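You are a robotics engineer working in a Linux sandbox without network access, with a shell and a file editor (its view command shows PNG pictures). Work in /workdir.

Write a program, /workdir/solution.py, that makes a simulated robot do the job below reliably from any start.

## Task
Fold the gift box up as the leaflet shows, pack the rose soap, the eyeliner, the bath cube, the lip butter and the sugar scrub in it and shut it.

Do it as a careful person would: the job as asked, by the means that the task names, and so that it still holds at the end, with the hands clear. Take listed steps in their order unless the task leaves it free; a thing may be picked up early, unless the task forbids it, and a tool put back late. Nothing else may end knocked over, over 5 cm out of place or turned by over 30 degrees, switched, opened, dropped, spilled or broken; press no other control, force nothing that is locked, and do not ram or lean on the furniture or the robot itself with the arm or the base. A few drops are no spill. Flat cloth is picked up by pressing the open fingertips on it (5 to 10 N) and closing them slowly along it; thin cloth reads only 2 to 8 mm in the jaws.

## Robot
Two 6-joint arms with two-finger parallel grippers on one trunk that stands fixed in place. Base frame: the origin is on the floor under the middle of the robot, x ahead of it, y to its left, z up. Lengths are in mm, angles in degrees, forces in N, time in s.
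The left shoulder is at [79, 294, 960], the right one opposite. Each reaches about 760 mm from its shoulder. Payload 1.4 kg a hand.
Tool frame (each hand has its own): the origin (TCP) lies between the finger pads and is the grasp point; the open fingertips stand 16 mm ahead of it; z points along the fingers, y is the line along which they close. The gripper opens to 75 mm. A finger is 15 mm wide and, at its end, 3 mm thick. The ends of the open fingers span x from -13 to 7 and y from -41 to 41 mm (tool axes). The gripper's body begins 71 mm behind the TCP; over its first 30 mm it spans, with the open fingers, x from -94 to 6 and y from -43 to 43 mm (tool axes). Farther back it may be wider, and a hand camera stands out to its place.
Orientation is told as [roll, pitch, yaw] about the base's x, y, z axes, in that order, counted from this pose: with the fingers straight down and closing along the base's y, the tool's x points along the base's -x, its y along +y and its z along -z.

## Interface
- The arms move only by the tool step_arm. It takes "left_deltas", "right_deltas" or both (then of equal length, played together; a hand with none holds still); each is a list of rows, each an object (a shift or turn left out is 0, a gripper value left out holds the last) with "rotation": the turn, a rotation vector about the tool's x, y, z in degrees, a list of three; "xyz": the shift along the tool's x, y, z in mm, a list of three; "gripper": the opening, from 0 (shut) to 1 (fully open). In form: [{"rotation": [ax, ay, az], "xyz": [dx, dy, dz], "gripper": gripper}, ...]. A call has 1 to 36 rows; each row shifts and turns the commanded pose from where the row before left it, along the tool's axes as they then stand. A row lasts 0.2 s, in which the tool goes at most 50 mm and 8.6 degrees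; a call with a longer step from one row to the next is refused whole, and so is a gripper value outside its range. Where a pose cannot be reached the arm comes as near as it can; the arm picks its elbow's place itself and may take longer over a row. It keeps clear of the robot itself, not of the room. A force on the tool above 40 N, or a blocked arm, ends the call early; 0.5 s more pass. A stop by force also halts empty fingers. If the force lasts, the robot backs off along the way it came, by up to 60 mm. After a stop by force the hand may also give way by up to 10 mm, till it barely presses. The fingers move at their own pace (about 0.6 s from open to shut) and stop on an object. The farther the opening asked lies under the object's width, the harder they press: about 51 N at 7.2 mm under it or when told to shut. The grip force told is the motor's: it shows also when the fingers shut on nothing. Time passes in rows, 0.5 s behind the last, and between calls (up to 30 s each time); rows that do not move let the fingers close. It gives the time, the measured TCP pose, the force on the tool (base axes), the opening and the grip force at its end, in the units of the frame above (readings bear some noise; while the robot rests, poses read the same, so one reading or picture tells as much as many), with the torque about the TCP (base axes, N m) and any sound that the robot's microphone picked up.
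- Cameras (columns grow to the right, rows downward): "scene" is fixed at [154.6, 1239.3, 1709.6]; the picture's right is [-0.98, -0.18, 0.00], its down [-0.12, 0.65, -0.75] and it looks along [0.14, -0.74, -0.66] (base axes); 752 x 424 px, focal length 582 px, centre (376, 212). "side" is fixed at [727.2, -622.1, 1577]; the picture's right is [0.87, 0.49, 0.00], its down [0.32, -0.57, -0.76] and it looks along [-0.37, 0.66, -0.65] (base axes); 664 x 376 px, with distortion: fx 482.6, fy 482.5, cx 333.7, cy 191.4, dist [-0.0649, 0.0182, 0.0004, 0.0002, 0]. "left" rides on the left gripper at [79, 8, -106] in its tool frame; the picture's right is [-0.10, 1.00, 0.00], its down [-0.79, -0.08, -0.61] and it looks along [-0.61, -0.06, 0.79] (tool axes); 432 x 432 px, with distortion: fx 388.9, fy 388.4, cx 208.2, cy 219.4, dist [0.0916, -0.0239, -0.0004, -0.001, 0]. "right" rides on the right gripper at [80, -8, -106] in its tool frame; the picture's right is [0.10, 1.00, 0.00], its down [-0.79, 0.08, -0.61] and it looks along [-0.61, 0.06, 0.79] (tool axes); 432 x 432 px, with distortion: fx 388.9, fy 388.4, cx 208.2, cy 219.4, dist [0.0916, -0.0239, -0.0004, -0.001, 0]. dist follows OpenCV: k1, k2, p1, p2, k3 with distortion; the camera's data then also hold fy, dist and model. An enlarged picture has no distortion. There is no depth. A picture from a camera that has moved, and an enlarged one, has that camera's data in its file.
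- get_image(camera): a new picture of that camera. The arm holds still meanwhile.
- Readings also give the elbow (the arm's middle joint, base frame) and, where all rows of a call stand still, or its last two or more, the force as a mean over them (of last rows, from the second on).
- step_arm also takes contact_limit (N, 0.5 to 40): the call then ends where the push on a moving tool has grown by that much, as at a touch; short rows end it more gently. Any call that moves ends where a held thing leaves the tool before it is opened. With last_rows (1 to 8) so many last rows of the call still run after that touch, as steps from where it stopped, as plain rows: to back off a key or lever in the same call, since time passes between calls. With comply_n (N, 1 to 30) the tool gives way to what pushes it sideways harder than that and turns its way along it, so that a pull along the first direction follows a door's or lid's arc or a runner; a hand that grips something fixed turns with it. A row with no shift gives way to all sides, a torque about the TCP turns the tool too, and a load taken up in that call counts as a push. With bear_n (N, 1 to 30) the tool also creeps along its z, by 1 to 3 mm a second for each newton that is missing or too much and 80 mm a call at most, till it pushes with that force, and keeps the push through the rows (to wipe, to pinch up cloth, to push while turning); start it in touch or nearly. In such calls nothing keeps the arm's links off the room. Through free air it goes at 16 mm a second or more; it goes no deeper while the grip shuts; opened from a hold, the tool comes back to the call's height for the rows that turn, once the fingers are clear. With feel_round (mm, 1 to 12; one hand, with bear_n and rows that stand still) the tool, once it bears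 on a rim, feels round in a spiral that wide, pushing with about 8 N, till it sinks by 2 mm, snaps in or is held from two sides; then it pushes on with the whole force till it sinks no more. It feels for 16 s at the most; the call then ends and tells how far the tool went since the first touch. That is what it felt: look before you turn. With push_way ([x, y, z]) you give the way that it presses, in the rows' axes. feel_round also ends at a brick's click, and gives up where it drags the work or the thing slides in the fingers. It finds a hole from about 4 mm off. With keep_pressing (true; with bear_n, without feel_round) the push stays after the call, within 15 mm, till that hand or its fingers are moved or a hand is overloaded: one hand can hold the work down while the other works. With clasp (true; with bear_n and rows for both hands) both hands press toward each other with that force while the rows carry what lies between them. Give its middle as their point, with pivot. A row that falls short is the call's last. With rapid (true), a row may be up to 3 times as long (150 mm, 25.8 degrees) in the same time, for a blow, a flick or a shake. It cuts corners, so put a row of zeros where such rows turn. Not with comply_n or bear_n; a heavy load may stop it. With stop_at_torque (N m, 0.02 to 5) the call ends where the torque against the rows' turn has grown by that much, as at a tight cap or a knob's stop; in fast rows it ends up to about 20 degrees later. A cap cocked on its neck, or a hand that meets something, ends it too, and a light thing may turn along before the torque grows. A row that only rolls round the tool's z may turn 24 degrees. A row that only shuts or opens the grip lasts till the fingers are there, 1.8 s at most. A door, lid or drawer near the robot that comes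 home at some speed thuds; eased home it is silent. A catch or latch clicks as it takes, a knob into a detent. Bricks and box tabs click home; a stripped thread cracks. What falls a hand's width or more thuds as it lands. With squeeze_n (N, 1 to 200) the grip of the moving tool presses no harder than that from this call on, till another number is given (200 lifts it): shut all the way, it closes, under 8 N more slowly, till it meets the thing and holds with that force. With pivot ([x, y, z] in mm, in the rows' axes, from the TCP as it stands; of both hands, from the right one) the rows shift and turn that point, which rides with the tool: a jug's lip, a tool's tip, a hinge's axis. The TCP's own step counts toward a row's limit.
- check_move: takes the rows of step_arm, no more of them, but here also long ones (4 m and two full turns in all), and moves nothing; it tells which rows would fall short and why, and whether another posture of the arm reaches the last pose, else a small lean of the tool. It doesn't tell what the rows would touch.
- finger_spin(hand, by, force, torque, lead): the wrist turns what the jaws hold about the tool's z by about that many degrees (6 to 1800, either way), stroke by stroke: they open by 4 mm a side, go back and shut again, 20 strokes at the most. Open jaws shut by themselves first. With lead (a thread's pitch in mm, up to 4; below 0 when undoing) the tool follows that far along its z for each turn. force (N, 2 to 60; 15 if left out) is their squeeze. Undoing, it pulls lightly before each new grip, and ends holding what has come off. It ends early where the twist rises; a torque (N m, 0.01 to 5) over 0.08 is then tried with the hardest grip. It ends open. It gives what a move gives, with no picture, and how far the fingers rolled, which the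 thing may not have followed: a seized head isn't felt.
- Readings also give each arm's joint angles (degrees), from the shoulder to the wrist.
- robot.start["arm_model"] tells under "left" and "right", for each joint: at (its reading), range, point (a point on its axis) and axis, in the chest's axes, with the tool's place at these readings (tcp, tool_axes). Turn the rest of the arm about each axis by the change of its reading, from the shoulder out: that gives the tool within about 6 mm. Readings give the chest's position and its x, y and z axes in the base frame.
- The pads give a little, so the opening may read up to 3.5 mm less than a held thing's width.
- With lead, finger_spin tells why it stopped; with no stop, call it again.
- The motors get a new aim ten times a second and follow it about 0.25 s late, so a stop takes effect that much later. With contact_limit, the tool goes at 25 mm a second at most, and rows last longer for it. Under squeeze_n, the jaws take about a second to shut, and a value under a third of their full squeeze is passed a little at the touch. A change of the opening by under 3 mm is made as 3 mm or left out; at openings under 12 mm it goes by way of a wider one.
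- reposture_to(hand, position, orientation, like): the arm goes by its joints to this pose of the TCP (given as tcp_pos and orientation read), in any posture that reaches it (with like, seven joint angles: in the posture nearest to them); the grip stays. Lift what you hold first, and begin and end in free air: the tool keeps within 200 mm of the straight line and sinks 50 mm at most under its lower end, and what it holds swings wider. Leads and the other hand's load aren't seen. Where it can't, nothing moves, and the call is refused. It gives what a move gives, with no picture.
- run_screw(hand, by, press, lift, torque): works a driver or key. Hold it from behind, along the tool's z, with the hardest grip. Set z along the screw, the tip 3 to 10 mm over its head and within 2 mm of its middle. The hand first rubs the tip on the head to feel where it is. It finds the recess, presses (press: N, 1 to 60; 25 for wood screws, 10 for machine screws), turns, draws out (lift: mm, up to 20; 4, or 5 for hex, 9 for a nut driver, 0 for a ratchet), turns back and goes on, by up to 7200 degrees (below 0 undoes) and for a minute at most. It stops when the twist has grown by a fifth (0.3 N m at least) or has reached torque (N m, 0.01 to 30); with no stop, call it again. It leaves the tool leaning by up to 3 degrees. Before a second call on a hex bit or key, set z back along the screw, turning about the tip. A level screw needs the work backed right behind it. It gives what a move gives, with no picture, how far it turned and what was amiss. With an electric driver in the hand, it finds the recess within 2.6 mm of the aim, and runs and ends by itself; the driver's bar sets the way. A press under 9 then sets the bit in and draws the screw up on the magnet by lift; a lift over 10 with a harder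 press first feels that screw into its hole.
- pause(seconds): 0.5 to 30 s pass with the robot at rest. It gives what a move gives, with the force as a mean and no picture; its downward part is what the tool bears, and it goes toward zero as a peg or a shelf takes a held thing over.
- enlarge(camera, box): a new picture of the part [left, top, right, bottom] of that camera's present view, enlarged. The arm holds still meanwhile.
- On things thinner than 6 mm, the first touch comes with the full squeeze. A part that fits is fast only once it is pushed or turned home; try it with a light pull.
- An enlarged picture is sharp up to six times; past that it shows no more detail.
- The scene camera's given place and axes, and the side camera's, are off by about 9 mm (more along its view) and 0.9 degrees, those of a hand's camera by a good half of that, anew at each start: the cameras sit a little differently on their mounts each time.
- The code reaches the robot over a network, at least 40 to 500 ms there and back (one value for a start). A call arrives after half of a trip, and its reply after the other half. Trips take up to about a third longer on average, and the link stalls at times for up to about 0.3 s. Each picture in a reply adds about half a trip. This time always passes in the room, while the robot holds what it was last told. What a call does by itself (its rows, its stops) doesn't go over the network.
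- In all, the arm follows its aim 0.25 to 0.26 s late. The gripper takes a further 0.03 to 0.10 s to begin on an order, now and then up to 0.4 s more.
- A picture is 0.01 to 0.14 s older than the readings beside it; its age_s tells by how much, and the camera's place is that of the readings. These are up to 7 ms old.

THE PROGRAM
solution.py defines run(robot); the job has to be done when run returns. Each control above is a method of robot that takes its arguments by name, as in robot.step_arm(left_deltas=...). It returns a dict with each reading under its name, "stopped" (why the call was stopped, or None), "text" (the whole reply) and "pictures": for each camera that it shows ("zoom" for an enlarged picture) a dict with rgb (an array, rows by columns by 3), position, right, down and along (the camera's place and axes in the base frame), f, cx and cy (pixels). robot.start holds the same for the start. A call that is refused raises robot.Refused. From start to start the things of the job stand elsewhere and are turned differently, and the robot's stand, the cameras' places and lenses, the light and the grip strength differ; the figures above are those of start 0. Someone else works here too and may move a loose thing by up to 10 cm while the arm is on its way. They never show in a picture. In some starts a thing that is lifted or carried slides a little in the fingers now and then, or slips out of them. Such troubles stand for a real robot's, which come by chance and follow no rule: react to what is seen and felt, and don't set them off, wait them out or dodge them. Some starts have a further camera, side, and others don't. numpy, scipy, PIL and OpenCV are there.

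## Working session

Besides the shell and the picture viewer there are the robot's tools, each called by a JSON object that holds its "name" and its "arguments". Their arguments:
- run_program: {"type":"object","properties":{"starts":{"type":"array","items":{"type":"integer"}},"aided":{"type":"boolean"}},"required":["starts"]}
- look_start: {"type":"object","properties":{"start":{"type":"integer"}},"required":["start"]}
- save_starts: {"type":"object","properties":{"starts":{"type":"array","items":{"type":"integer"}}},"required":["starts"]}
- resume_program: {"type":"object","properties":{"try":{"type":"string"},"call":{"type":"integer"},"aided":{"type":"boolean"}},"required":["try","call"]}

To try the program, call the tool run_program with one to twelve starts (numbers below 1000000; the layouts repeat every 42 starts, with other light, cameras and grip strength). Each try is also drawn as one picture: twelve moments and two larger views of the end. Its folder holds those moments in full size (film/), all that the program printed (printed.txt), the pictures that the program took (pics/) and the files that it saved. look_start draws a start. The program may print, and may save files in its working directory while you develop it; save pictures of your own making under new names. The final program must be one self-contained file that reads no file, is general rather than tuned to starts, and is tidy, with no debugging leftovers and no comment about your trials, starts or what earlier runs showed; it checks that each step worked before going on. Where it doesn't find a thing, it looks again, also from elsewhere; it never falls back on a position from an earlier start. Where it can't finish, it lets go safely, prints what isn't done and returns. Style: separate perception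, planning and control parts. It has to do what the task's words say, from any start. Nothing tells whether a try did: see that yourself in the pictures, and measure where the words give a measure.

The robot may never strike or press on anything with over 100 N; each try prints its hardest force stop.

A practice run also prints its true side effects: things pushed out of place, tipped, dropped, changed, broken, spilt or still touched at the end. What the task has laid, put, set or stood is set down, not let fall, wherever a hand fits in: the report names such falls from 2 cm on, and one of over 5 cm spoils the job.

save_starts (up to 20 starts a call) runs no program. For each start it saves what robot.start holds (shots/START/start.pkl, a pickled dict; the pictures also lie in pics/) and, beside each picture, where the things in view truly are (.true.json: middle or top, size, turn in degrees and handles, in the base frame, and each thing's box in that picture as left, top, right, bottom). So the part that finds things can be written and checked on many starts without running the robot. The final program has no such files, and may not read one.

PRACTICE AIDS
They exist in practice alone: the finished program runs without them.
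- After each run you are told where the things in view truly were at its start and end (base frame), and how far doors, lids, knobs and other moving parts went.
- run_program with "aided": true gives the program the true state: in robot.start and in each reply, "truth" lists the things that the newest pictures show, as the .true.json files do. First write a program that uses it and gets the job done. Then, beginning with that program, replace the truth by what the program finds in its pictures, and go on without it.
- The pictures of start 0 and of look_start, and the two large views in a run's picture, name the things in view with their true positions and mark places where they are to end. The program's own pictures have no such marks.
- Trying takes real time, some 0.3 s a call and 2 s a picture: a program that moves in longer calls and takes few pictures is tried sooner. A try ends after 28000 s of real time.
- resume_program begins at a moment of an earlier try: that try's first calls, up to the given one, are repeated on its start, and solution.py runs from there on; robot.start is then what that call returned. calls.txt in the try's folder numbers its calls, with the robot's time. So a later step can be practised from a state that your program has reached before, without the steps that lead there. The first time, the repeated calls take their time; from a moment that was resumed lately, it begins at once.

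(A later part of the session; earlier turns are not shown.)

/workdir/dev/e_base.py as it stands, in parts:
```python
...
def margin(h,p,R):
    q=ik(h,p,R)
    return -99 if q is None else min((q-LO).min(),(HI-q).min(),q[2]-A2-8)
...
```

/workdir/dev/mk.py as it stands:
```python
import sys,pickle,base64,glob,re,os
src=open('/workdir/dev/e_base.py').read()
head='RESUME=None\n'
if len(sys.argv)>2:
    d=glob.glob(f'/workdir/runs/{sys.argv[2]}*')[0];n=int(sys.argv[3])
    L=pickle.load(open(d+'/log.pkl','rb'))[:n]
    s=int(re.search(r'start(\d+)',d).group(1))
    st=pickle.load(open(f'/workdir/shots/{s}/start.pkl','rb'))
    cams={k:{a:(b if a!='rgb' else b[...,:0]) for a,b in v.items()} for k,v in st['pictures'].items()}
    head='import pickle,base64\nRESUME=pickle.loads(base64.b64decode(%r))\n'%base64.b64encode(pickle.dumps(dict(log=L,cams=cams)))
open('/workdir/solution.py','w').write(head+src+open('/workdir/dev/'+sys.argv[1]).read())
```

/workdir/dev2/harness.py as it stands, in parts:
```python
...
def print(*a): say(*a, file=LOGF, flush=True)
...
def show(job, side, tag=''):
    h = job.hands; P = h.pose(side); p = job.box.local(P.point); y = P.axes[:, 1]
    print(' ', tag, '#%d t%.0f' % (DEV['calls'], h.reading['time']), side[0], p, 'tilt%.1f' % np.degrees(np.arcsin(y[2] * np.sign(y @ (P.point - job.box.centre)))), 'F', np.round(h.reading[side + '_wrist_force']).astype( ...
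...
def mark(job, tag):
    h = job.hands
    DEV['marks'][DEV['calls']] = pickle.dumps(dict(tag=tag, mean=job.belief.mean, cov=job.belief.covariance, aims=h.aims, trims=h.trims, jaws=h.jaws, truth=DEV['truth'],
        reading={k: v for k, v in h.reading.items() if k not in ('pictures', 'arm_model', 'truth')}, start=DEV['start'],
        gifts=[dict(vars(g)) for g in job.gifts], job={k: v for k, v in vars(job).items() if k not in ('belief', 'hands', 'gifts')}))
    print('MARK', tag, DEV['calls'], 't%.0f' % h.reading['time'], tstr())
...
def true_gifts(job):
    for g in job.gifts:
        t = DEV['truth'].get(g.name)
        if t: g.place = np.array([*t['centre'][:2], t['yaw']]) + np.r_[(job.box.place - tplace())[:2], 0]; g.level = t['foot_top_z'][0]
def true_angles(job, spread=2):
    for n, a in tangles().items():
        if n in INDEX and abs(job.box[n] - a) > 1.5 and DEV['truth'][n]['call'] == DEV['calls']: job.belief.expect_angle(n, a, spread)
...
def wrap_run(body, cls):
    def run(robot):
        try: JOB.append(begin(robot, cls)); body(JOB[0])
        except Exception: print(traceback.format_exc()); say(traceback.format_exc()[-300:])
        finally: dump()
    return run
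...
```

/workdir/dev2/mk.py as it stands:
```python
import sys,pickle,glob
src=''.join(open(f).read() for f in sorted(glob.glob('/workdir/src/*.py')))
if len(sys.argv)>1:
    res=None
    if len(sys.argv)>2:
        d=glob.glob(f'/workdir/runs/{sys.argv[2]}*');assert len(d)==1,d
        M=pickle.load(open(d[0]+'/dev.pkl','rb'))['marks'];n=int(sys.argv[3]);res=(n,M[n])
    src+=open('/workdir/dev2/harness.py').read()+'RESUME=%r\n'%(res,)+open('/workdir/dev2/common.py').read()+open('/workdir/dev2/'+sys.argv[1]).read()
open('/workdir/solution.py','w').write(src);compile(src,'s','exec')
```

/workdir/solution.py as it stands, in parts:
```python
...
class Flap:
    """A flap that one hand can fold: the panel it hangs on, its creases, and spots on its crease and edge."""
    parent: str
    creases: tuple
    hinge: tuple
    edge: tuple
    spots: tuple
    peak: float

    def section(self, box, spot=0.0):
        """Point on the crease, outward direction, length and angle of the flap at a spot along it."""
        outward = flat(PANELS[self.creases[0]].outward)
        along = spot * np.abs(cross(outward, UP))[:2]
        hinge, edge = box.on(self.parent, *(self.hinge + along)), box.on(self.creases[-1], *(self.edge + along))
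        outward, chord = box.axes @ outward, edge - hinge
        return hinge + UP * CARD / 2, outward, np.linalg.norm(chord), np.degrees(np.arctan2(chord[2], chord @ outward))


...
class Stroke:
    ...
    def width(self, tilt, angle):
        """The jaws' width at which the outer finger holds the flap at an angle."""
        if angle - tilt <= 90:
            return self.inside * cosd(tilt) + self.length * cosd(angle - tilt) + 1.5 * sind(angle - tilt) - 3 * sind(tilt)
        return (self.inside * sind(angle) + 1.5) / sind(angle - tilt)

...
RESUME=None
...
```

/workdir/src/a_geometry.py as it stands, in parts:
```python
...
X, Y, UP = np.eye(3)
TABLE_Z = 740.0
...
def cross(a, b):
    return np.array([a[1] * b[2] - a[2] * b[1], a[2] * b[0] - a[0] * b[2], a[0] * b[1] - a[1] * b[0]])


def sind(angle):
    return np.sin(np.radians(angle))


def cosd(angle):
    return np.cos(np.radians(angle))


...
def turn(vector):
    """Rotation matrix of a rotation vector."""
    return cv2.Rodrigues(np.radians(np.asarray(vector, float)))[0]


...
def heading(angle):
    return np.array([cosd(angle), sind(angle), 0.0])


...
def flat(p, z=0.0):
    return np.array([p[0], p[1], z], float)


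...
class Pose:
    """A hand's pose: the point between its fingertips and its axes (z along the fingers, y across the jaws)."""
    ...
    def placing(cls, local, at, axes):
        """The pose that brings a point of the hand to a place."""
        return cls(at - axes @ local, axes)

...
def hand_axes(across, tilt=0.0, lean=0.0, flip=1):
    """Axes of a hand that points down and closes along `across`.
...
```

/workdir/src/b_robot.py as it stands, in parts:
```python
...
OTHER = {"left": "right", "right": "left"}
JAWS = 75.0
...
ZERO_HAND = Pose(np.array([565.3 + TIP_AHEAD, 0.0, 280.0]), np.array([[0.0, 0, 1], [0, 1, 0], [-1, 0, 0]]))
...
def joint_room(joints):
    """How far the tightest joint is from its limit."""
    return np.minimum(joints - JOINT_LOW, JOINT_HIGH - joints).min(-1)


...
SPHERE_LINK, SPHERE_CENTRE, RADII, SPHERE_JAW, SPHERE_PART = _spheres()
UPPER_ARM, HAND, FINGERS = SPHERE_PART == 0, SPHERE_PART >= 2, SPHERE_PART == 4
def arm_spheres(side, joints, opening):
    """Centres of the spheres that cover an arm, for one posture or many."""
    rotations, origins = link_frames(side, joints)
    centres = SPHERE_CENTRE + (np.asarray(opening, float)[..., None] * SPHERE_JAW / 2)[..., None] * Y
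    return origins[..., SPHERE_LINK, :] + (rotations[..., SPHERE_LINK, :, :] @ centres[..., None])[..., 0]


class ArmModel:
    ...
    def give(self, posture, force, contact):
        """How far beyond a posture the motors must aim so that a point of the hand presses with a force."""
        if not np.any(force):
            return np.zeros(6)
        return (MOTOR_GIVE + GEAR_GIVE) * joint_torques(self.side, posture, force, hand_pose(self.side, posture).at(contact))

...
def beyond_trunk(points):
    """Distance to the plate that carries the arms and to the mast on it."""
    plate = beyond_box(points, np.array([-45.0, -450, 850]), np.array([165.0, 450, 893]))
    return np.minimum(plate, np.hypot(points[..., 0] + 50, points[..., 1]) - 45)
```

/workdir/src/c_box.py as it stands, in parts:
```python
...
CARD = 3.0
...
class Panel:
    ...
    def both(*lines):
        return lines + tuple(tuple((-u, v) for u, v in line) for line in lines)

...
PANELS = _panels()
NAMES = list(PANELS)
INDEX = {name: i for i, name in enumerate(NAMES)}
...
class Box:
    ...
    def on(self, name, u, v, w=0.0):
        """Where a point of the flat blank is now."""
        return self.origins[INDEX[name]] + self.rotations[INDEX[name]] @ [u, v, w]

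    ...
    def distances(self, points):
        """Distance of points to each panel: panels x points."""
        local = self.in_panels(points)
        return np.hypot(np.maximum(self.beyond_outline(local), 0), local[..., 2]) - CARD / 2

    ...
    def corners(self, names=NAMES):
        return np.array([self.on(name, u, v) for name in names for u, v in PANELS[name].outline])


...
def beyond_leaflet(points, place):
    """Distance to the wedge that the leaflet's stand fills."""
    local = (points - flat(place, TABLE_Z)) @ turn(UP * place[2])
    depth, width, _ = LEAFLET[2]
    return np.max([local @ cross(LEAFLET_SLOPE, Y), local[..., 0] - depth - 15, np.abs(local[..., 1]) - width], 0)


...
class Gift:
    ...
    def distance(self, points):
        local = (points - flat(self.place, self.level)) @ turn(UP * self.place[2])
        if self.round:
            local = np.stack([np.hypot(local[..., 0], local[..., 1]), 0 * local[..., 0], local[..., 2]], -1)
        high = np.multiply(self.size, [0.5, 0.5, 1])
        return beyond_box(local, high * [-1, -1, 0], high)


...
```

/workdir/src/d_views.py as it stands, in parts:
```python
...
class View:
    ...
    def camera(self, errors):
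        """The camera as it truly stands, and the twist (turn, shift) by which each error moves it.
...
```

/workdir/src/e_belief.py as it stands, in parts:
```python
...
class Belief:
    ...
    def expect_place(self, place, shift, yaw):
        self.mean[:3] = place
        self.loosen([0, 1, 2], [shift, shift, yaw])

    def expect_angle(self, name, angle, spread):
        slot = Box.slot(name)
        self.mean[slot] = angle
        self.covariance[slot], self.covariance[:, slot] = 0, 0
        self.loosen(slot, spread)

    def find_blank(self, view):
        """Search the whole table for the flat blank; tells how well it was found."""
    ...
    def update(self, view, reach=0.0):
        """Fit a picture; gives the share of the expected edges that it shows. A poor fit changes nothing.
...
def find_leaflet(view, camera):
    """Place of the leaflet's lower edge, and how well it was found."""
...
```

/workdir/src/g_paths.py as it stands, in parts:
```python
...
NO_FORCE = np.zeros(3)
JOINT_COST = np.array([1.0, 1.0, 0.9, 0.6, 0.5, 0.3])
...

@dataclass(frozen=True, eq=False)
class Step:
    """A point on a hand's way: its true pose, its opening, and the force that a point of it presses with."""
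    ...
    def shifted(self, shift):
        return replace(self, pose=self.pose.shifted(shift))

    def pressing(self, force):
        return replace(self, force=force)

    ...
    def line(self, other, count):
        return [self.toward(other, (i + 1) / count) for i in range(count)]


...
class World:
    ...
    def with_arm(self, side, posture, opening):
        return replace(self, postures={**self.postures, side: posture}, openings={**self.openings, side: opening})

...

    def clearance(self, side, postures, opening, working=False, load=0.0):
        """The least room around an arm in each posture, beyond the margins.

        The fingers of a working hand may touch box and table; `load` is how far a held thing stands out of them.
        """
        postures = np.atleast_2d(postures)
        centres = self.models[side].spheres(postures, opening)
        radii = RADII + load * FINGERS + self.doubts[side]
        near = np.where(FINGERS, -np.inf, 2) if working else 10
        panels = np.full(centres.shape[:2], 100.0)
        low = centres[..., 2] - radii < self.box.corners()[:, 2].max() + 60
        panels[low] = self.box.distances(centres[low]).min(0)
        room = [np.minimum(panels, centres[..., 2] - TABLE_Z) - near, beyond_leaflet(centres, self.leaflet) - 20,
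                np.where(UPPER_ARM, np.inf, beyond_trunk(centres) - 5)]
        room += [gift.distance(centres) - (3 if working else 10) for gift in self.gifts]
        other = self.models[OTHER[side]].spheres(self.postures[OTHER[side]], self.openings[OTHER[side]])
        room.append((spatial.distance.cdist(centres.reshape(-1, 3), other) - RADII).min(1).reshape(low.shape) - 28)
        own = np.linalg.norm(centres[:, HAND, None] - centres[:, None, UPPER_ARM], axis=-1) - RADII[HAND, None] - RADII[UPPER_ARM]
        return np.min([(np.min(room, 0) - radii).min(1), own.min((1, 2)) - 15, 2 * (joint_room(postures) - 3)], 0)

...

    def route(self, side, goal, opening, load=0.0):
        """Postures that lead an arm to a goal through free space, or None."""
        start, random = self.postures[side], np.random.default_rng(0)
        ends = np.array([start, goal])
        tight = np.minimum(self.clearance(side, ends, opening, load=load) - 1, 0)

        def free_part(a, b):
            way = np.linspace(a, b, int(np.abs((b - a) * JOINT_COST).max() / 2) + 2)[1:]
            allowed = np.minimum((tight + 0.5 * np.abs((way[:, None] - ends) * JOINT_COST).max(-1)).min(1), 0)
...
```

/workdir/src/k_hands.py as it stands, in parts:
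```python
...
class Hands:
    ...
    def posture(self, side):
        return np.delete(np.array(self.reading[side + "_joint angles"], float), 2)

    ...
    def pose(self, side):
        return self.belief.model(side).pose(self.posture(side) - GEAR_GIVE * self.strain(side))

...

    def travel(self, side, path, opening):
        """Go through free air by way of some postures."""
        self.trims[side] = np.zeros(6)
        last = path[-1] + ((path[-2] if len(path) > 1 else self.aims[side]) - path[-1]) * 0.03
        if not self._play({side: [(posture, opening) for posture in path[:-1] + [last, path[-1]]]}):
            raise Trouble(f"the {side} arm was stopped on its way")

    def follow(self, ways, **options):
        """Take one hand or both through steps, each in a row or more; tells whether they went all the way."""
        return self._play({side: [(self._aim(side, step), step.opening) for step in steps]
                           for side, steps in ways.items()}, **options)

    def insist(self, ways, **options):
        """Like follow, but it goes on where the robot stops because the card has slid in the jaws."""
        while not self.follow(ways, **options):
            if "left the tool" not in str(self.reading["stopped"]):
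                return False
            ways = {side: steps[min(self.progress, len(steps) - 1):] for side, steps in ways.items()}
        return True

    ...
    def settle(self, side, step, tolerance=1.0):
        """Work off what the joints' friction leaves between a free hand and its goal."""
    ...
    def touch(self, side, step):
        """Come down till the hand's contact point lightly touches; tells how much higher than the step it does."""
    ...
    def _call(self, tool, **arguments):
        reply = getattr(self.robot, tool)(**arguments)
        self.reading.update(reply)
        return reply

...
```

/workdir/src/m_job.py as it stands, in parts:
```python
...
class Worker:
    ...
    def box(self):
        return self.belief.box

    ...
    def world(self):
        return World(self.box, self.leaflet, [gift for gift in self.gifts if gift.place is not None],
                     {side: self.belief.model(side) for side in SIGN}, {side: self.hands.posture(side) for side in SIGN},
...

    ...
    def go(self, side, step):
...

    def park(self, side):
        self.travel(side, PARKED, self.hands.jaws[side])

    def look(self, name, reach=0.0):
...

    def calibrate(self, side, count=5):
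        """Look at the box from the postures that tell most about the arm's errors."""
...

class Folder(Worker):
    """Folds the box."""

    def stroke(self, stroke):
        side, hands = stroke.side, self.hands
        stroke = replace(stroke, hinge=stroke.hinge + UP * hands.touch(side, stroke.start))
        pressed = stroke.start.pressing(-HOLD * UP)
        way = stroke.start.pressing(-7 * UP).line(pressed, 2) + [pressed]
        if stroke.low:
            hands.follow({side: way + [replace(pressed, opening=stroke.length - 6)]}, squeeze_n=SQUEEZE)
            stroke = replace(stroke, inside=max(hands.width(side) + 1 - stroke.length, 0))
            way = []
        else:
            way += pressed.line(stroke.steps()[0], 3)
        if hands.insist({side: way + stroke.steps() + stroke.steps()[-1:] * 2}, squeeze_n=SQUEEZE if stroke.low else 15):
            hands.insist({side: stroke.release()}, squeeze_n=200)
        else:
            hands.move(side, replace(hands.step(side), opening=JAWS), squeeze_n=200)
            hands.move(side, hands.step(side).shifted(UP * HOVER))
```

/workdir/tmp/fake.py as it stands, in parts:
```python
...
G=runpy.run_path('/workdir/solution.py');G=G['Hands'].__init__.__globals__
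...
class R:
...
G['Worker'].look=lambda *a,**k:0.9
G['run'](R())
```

```bash
cd /workdir
python3 - <<'E'
p='/workdir/src/g_paths.py';s=open(p).read()
a=s.index('    def clearance(');b=s.index('    def route(')
s=s[:a]+'''    def clearance(self, side, postures, opening, work=None, load=0.0):
        """The least room around an arm in each posture, beyond the margins.

        `work` names the panels that a working hand may touch; its fingers may touch the table, too.
        `load` is how far a held thing stands out of the fingers.
        """
        postures, free = np.atleast_2d(postures), work is None
        centres = self.models[side].spheres(postures, opening)
        radii = RADII + load * FINGERS + self.doubts[side]
        panels = np.full(centres.shape[:2], 100.0)
        low = centres[..., 2] - radii < self.box.corners()[:, 2].max() + 60
        panels[low] = self.box.distances(centres[low])[~np.isin(NAMES, work or ())].min(0, initial=100)
        room = [panels - (10 if free else 2), centres[..., 2] - TABLE_Z - (10 if free else np.where(FINGERS, -np.inf, 5)),
                beyond_leaflet(centres, self.leaflet) - 20, np.where(UPPER_ARM, np.inf, beyond_trunk(centres) - 5)]
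        room += [gift.distance(centres) - (10 if free else 3) for gift in self.gifts]
        if self.postures[OTHER[side]] is not None:
            other = self.models[OTHER[side]].spheres(self.postures[OTHER[side]], self.openings[OTHER[side]])
            room.append(between_arms(centres, other))
        own = np.linalg.norm(centres[:, HAND, None] - centres[:, None, UPPER_ARM], axis=-1) - RADII[HAND, None] - RADII[UPPER_ARM]
        return np.min([(np.min(room, 0) - radii).min(1), own.min((1, 2)) - 15, 2 * (joint_room(postures) - 3)], 0)

    def room(self, side, steps, work=None):
        """The least room on a hand's way; negative if it can't be gone."""
        model, openings, postures = self.models[side], [step.opening for step in steps], []
        for step in steps:
            postures.append(model.posture(step.pose))
            if joint_room(postures[-1]) < 3:
                return 2 * (joint_room(postures[-1]) - 3)
        aims = np.array([posture + model.give(posture, step.force, step.contact) for posture, step in zip(postures, steps)])
        trunk = beyond_trunk(arm_spheres(side, aims, openings)[:, ~UPPER_ARM]) - RADII[~UPPER_ARM]
        return min(self.clearance(side, postures, openings, work).min(), trunk.min() - 10, 2 * joint_room(aims).min() - 2)

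    def spheres(self, side, steps):
        model = self.models[side]
        return model.spheres(np.array([model.posture(step.pose) for step in steps]), [step.opening for step in steps])

    def effort(self, side, step):
        """How far an arm has to turn its joints to get to a step."""
        return np.abs((self.models[side].posture(step.pose) - self.postures[side]) * JOINT_COST).max()

    def stiffness(self, side, step):
        return self.models[side].stiffness(self.models[side].posture(step.pose))

'''+s[b:]
s=s.replace('''@dataclass(frozen=True, eq=False)
class World:''','''def fingertip_at(point, axes, toward, force=0.0, opening=0.0):
    """The step at which the shut fingers, pushing toward a direction, touch a point."""
    contact = np.clip(30 * toward @ axes, [-7, -2.5, 0], [7, 2.5, 0])
    return Step(Pose.placing(contact, point, axes), opening, force * toward, contact)


def between_arms(centres, others):
    """Distance of spheres' centres to the spheres of the other arm, beyond a margin."""
    return (spatial.distance.cdist(centres.reshape(-1, 3), others) - RADII).min(1).reshape(centres.shape[:-1]) - 22


@dataclass(frozen=True, eq=False)
class World:''')
open(p,'w').write(s)
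E
cat > src/h_folds.py <<'E'


# ======================================================================================
# Planning: folding with one hand
# ======================================================================================
# A crease keeps about two thirds of what it is bent beyond 15 degrees, so each flap is bent well past upright.

HOLD = 21.0
HOVER = 72.0


def rest_angle(peak):
    return max(0.65 * (peak - 15), 0.0)


@dataclass(frozen=True)
class Flap:
    """A flap that one hand can fold: the panel it hangs on, its creases, and spots on its crease and edge."""
    parent: str
    creases: tuple
    hinge: tuple
    edge: tuple
    spots: tuple
    peak: float

    def section(self, box, spot=0.0):
        """Point on the crease, outward direction, length and angle of the flap at a spot along it."""
        outward = flat(PANELS[self.creases[0]].outward)
        along = spot * np.abs(cross(outward, UP))[:2]
        hinge, edge = box.on(self.parent, *(self.hinge + along)), box.on(self.creases[-1], *(self.edge + along))
        outward, chord = box.axes @ outward, edge - hinge
        return hinge + UP * CARD / 2, outward, np.linalg.norm(chord), np.degrees(np.arctan2(chord[2], chord @ outward))

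    def angle(self, box):
        return self.section(box)[3]


FLAPS = {"inner": Flap("front", ("top", "inner"), (0, -139.5), (0, -197.4), (0, -12, 12), 150),
         "tuck": Flap("lid", ("tuck",), (0, 302.4), (0, 347.3), (0, -25, 25), 172)}
for _name, _sign in (("right", 1), ("left", -1)):
    FLAPS[_name + " side"] = Flap("base", (_name + " side",), (81.5 * _sign, 0), (134.6 * _sign, 0), (0, -40, 40), 140)
    FLAPS[_name + " wing"] = Flap("lid", (_name + " wing",), (76.8 * _sign, 237), (122.2 * _sign, 237), (0, -25, 25), 170)


@dataclass(frozen=True, eq=False)
class Stroke:
    """One hand bends a flap: the inner finger holds the card down, the outer one carries the flap's edge up.

    The hand tilts, as far as `top`, about the inner fingertip, which stands `inside` the crease.
    """
    side: str
    flap: Flap
    hinge: np.ndarray
    outward: np.ndarray
    length: float
    angle: float
    top: float
    lean: float
    flip: int

    def at(self, tilt, width, load=0.0):
        contact = np.array([7 * np.sign(self.lean), -self.flip * (width / 2 + 2.5), 0])
        anchor = self.hinge - self.outward * (self.inside + 2.5)
        return Step(Pose.placing(contact, anchor, hand_axes(self.outward, tilt, self.lean, self.flip)), width, -load * UP, contact)

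    @property
    def hover(self):
        return self.start.shifted(UP * HOVER)

    def press(self):
        return self.start.pressing(-7 * UP).line(self.start.pressing(-HOLD * UP), 2)

    def release(self):
        opened = self.at(self.last_tilt, JAWS)
        return (self.steps()[-1].line(opened.pressing(-7 * UP), 4) + [opened]
                + opened.line(self.at(self.last_tilt / 2, JAWS).shifted(UP * HOVER / 2), 4) + [replace(self.hover, opening=JAWS)])

    def key_steps(self):
        return [self.at(self.top, self.start.opening, HOLD), self.start.pressing(-HOLD * UP), self.at(self.top, JAWS), self.hover]


class Pry(Stroke):
    """The stroke for a flap that lies low: its edge is squeezed toward the crease and sticks to the outer pad."""
    inside, squeeze, best_top = 2.0, 14.0, 50

    @property
    def span(self):
        return self.inside + self.length * cosd(self.angle)

    @property
    def first_tilt(self):
        """The tilt at which the inner fingertip is on the card and the outer one on the table."""
        return -np.degrees(CARD / (self.span + 7))

    @property
    def last_tilt(self):
        return self.top

    @property
    def start(self):
        return self.at(self.first_tilt, self.span + 7)

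    @property
    def peak(self):
        return self.angle + self.top

    def steps(self):
        gripped = self.at(self.first_tilt, self.span, HOLD)
        seated = replace(gripped, contact=gripped.contact * [1, -1, 1])
        way = [self.start.pressing(-HOLD * UP), gripped] + (gripped.line(seated, 2) + seated.line(gripped, 2)) * (self.angle < 4)
        way += [self.at(tilt, self.span - 2, HOLD) for tilt in (0, 4, 8, 13, *np.linspace(18, self.top, int(self.top / 7)))]
        return [replace(step, opening=self.span - 18) for step in way]


class Sweep(Stroke):
    """The stroke for a flap that stands half up: the outer finger sweeps it over toward the inner one."""
    squeeze, best_top = 15.0, 45

    @property
    def inside(self):
        return min(JAWS - 7 - self.length * cosd(self.angle), self.length + 4, 52)

    @property
    def last_tilt(self):
        return self.bends()[-1][0]

    @property
    def start(self):
        return self.at(0, JAWS)

    @property
    def peak(self):
        return self.flap.peak if self.inside * sind(self.top) > 16 else min(self.flap.peak, 92 + self.top)

    def width(self, tilt, angle):
        """The jaws' width at which the outer finger holds the flap at an angle."""
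        if angle - tilt <= 90:
            return self.inside * cosd(tilt) + self.length * cosd(angle - tilt) + 1.5 * sind(angle - tilt) - 3 * sind(tilt)
        return (self.inside * sind(angle) + 1.5) / sind(angle - tilt)

    def bends(self):
        """Tilt of the hand and angle of the flap along the stroke; at first the flap's edge sticks to the pad."""
        tilts = np.linspace(0, self.top, int(self.top / 6) + 2)
        carried = tilts + np.degrees(np.arcsin(np.minimum(sind(self.angle) + self.inside * sind(tilts) / self.length, 0.8)))
        way = [(tilt, max(angle, self.angle)) for tilt, angle in zip(tilts, carried) if angle < self.peak]
        radius = 0.72 * self.length
        for angle in np.linspace(way[-1][1], self.peak, int((self.peak - way[-1][1]) / 7) + 2)[1:]:
            tilt = np.degrees(np.arctan2(radius * sind(angle), self.inside + radius * cosd(angle)))
            way.append((min(self.top, tilt) if angle > 130 else self.top, angle))
        return way

    def steps(self):
        way = [self.at(tilt, self.width(tilt, angle), HOLD) for tilt, angle in self.bends()]
        way = [replace(step, opening=max(step.opening - 8, 0)) for step in way]
        return self.start.pressing(-HOLD * UP).line(way[0], 3) + way[1:]


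def plan_stroke(world, flap, side="left"):
    """The stroke that bends a flap well, in a posture in which the arm is not too stiff to dose its push; or None."""
    best, best_score = None, -np.inf
    kind = Pry if flap.angle(world.box) < 24 else Sweep
    for lean, spot, flip in itertools.product((0, 15, -15, 30), flap.spots, (1, -1)):
        stroke = kind(side, flap, *flap.section(world.box, spot), 0, lean, flip)
        if joint_room(world.models[side].posture(stroke.start.pose)) < 3:
            continue
        cost = (0.4 * abs(lean) + 0.04 * abs(spot) + 0.04 * world.effort(side, stroke.hover)
                + (12 if kind is Pry else 6) * max(world.stiffness(side, stroke.start) - 1.8, 0))
        for top in range(kind.best_top, 20, -5):
            if top - cost + 3 <= best_score:
                break
            stroke = replace(stroke, top=top)
            room = world.room(side, stroke.key_steps(), (flap.parent, *flap.creases))
            if room > 0 and top - cost + 0.3 * min(room, 10) > best_score:
                best, best_score = stroke, top - cost + 0.3 * min(room, 10)
    return best
E
cat > src/i_pairs.py <<'E'


# ======================================================================================
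# Planning: folding with two hands
# ======================================================================================

@dataclass(frozen=True, eq=False)
class Move:
    """What one hand does: it comes from `hover` to the first of its steps; `work` names the panels it may touch."""
    side: str
    hover: Step
    steps: list
    work: tuple
    cost: float

    def key_steps(self):
        return self.steps[:-1:max(len(self.steps) // 5, 1)] + [self.steps[-1], self.hover]


def feasible(world, moves, count):
    """The cheapest moves that an arm can make if the other one is out of the way, with their cost and spheres."""
    found = []
    for move in sorted(moves, key=lambda move: move.cost):
        steps = move.key_steps()
        room = world.with_arm(OTHER[move.side], None, 0).room(move.side, steps, move.work)
        if room > 0:
            cost = move.cost + 0.05 * world.effort(move.side, move.hover) - 0.5 * min(room, 12)
            found.append((cost, move, world.spheres(move.side, steps)))
            if len(found) == count:
                break
    return found


def plan_pair(world, holds, moves):
    """The best pair of a hold for one hand and a move for the other, or None."""
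    best, best_cost = None, np.inf
    pairs = itertools.product(feasible(world, holds, 60), feasible(world, moves, 30))
    for (hold_cost, hold, holding), (move_cost, move, moving) in sorted(pairs, key=lambda pair: pair[0][0] + pair[1][0]):
        if hold_cost + move_cost - 10 >= best_cost:
            break
        room = (between_arms(moving, holding[0]) - RADII).min()
        if room > 0 and hold_cost + move_cost - 0.5 * min(room, 20) < best_cost:
            best, best_cost = (hold, move), hold_cost + move_cost - 0.5 * min(room, 20)
    return best


def holds_on(box, side, spots, force):
    """Ways to press panels that lie on the table down with the shut fingers; a spot is panel, u, v and cost."""
    holds = []
    for (name, u, v, cost), yaw, lean in itertools.product(spots, range(0, 360, 30), (0, 15, -15, 30, -30, 45)):
        step = fingertip_at(box.on(name, u, v, CARD / 2), hand_axes(heading(yaw), 0, lean), -UP, force)
        hover = step.pressing(NO_FORCE).shifted(UP * HOVER)
        holds.append(Move(side, hover, [step], (name, "front", "top"), cost + 0.3 * abs(lean)))
    return holds


def ear_pushes(box, side, ear, peak):
    """Ways to push an ear round with the shut fingers."""
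    panel = PANELS[ear]
    spot = np.sign(panel.hinge) * [81.5 + 20, 83.2 + 42]
    angles = np.linspace(box[ear] - 24, peak, int((peak - box[ear]) / 12) + 4)
    bent = [box.bent({ear: angle}) for angle in angles]
    touches = [(b.on(ear, *spot, -CARD / 2), b.rotations[INDEX[ear], :, 2], 0.016 * max(angle, 0)) for b, angle in zip(bent, angles)]
    inward = -np.sign(panel.hinge[1]) * box.axes[:, 1]
    moves = []
    for yaw, lean, tilt in itertools.product((0, 30, -30, 60, -60, 90, -90, 150, 180, -150), (0, 20, -20), (0, 15, -15)):
        axes = hand_axes(turn(UP * yaw) @ cross(inward, UP), tilt, lean)
        steps = [fingertip_at(point, axes, toward, force) for point, toward, force in touches]
        if box.distances(finger_centres(steps[0]))[INDEX[ear]].__sub__(RADII[FINGERS]).min() > 3:
            moves.append(Move(side, steps[0].shifted(UP * 60), steps, (ear,), 0.08 * abs(yaw) + 0.4 * abs(lean) + 0.5 * abs(tilt)))
    return moves


def finger_centres(step):
    local = (SPHERE_CENTRE[FINGERS] - ZERO_HAND.point) @ ZERO_HAND.axes + np.outer(SPHERE_JAW[FINGERS], Y) * step.opening / 2
    return local @ step.pose.axes.T + step.pose.point


def front_rolls(box, side):
    """Ways to raise the front wall and roll the inner wall over the ears.

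    The shut fingers lift the flap and push the wall upright. The outer finger then stays behind the wall
    while the inner one carries the inner wall over and down, till the jaws squeeze both.
    """
    outward = -box.axes[:, 1]
    edge = box.on("inner", 0, -197.4, -CARD / 2)
    reach, height = (edge - box.at(0, -86.5)) @ outward, edge[2] - TABLE_Z
    moves = []
    for u, lean, flip, steep in itertools.product((0, -12, 12), (0, 15, -15, 30, -30), (1, -1), (60, 50)):
        def at(out, up, tilt, width, force=0.0):
            contact = np.array([0, flip * width / 2, 0])
            axes = hand_axes(outward, -tilt, lean, flip)
            return Step(Pose.placing(contact, box.at(u, -86.5 - out, up), axes), width, -force * outward, contact)

        if box["front"] < 25:
            low = max(height / 2 - 2, 4)
            keys = [at(reach + 10, low, 45, 0), at(reach - 8, low, 45, 0), at(reach - 20, 32, 48, 0, 1), at(62, 48, steep, 0, 2)]
        else:
            keys = [at(62, 34, steep, 0)]
        keys += [at(28, 44, steep, 0, 4), at(2, 42, steep, 0, 6), at(2, 40, steep, 40, 5), at(2, 40, 35, 44, 4),
                 at(2, 38, 15, 38, 3), at(2, 32, 5, 24, 2), at(2, 26, 0, 5, 2)]
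        steps = keys[:1] + [step for a, b in zip(keys, keys[1:]) for step in a.line(b, 4)]
        moves.append(Move(side, steps[0].shifted(UP * 45), steps, ("front", "top", "inner", "left front ear", "right front ear"),
                          0.2 * abs(u) + 0.4 * abs(lean) + 0.5 * (60 - steep)))
    return moves
E
sed -i 's/if box.distances(finger_centres(steps\[0\]))\[INDEX\[ear\]\].__sub__(RADII\[FINGERS\]).min() > 3:/if (box.distances(finger_centres(steps[0]))[INDEX[ear]] - RADII[FINGERS]).min() > 3:/' src/i_pairs.py
python3 - <<'E'
p='/workdir/src/m_job.py';s=open(p).read()
s=s[:s.index('class Folder(Worker)')]+'''class Folder(Worker):
    """Folds the box."""

    def stroke(self, stroke, seconds=0.0):
        """Make a stroke, and stay at its peak for some seconds so that the crease sets."""
        side, hands = stroke.side, self.hands
        stroke = replace(stroke, hinge=stroke.hinge + UP * hands.touch(side, stroke.start))
        if hands.insist({side: stroke.press() + stroke.steps()}, squeeze_n=stroke.squeeze):
            hands.wait(seconds)
            hands.insist({side: stroke.release()}, squeeze_n=200)
        else:
            hands.move(side, replace(hands.step(side), opening=JAWS), squeeze_n=200)
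            hands.move(side, hands.step(side).shifted(UP * HOVER))

    def hold(self, hold):
        side, step = hold.side, hold.steps[0]
        self.go(side, hold.hover)
        free = step.pressing(NO_FORCE)
        rise = UP * self.hands.touch(side, free)
        self.hands.follow({side: free.shifted(rise).line(step.shifted(rise), 4)[1:]})

    def let_go(self, side):
        step = self.hands.step(side)
        self.hands.follow({side: [step, step] + step.line(step.shifted(UP * HOVER), 3)})

    def begin(self, move):
        self.go(move.side, move.hover)
        self.hands.settle(move.side, move.hover, 2.0)
        self.hands.move(move.side, move.steps[0])
'''
open(p,'w').write(s)
p='/workdir/src/k_hands.py';s=open(p).read()
s=s.replace('''    def travel(self''','''    def wait(self, seconds):
        if seconds:
            self._call("pause", seconds=seconds)

    def travel(self''')
open(p,'w').write(s)
E
cat > dev2/common.py <<'E'
def setup(job):
    v = job.hands.samples['scene']; job.belief.find_blank(v); job.belief.update(v)
    job.leaflet = find_leaflet(v, job.belief.camera(v))[0]; true_gifts(job)
    job.calibrate('left'); job.park('left'); job.calibrate('right'); job.park('right'); true_gifts(job); mark(job, 'calibrated')
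def fold(job, name, goal, tries=6, secs=8):
    flap = FLAPS[name]; h = job.hands; fails = 0
    for i in range(tries):
        if flap.angle(job.box) >= goal or fails > 1: break
        st = plan_stroke(job.world, flap)
        if st is None: print('NO PLAN', name); break
        job.go(st.side, st.hover); job.look(st.side)
        st = plan_stroke(job.world, flap) or st
        print(type(st).__name__, name, 'ang %.0f in %.0f top %d lean %d flip %d K %.1f' % (st.angle, st.inside, st.top, st.lean, st.flip, job.world.stiffness(st.side, st.start)), 'to %.0f' % st.peak)
        job.stroke(st, secs if st.peak == flap.peak else 0)
        job.belief.expect_place(job.box.place, 8, 3); true_angles(job); job.look(st.side)
        fails += flap.angle(job.box) < st.angle + 3
    mark(job, name)
def mstr(job, m): p = m.steps[0].pose; return '%s at %s z %s x %s' % (m.side[0], job.box.local(p.point).astype(int), np.round(p.axes[:, 2] @ job.box.axes, 1), np.round(p.axes[:, 0] @ job.box.axes, 1))
def ear(job, name, peak=150):
    h = job.hands; box = job.box
    spots = [(n, u, v, c) for u in (0, -55, 55) for n, v, c in (('inner', -180, 0 if 'front' in name else 6), ('front', -115, 99 if 'front' in name else 0))]
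    t = time.time(); pair = plan_pair(job.world, holds_on(box, 'right', [s for s in spots if s[3] < 50], 22), ear_pushes(box, 'left', name, peak))
    if pair is None: return print('NO PLAN', name)
    hold, move = pair; print('ear', name, '%.1fs' % (time.time() - t), mstr(job, hold), mstr(job, move))
    if job.world.with_arm('left', h.posture('left'), 0).room('right', hold.key_steps(), hold.work) < 0: job.park('left')
    job.hold(hold); job.begin(move)
    h.follow({'left': move.steps}); h.wait(2); show(job, 'left', 'peak')
    back = [s.pressing(NO_FORCE) for s in move.steps[-2:-8:-1]]
    h.follow({'left': back + back[-1].line(back[-1].shifted(UP * 60), 2)})
    job.let_go('right'); job.belief.expect_place(job.box.place, 8, 3); true_angles(job); job.look('left'); mark(job, name)
E
cat > dev2/x4.py <<'E'
def body(job):
    if RESUME is None: setup(job)
    for name in ('left side', 'right side'): fold(job, name, 76)
    for name in ('left back ear', 'right back ear', 'right front ear', 'left front ear'): ear(job, name)
    job.park('right'); fold(job, 'inner', 12)
run = wrap_run(body, Folder)
E
python3 - <<'E'
s=open('/workdir/tmp/fake.py').read()
s=s.replace("G['run'](R())","""_f=G['Folder'].stroke
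def _st(job,st,*a):
    _f(job,st,*a)
    for c in st.flap.creases: job.belief.expect_angle(c,(G['rest_angle'](st.peak)+2)/len(st.flap.creases),2)
G['Folder'].stroke=_st;G['true_angles']=lambda *a:0
G['run'](R())""")
open('/workdir/tmp/fake.py','w').write(s)
E
python3 dev2/mk.py x4.py && time python3 tmp/fake.py 41; grep -v -E "move #|look #|touch #|insist #" tmp/log.txt | cut -c1-170
```

```text
rt.pressing(-HOLD * UP), gripped] + (gripped.line(seated, 2) + seated.line(gripped, 2)) * (self.angle < 4)
                                                       ~~~~~~~~~~~~~~~~~~~~~~~~~~~~~~~~~~~~~~~~~~~~~~~~~~~~^~~~~~~~~~~~~~~~~~
TypeError: can't multiply sequence by non-int of type 'numpy.bool'

MARK calibrated 12 t21 411,112,10 
Pry left side ang -0 in 2 top 45 lean 0 flip -1 K 2.4 to 45
Traceback (most recent call last):
  File "/workdir/solution.py", line 1700, in run
    try: JOB.append(begin(robot, cls)); body(JOB[0])
                                        ~~~~^^^^^^^^
  File "/workdir/solution.py", line 1741, in body
    for name in ('left side', 'right side'): fold(job, name, 76)
                                             ~~~~^^^^^^^^^^^^^^^
  File "/workdir/solution.py", line 1722, in fold
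    job.stroke(st, secs if st.peak == flap.peak else 0)
    ~~~~~~~~~~^^^^^^^^^^^^^^^^^^^^^^^^^^^^^^^^^^^^^^^^^
  File "/workdir/tmp/fake.py", line 31, in _st
    _f(job,st,*a)
    ~~^^^^^^^^^^^
  File "/workdir/solution.py", line 1584, in stroke
    if hands.insist({side: stroke.press() + stroke.steps()}, squeeze_n=stroke.squeeze):
                                            ~~~~~~~~~~~~^^
  File "/workdir/solution.py", line 1210, in steps
    way = [self.start.pressing(-HOLD * UP), gripped] + (gripped.line(seated, 2) + seated.line(gripped, 2)) * (self.angle < 4)
                                                       ~~~~~~~~~~~~~~~~~~~~~~~~~~~~~~~~~~~~~~~~~~~~~~~~~~~~^~~~~~~~~~~~~~~~~~
TypeError: can't multiply sequence by non-int of type 'numpy.bool'

real	0m5.543s
user	0m6.239s
sys	0m0.256s
```

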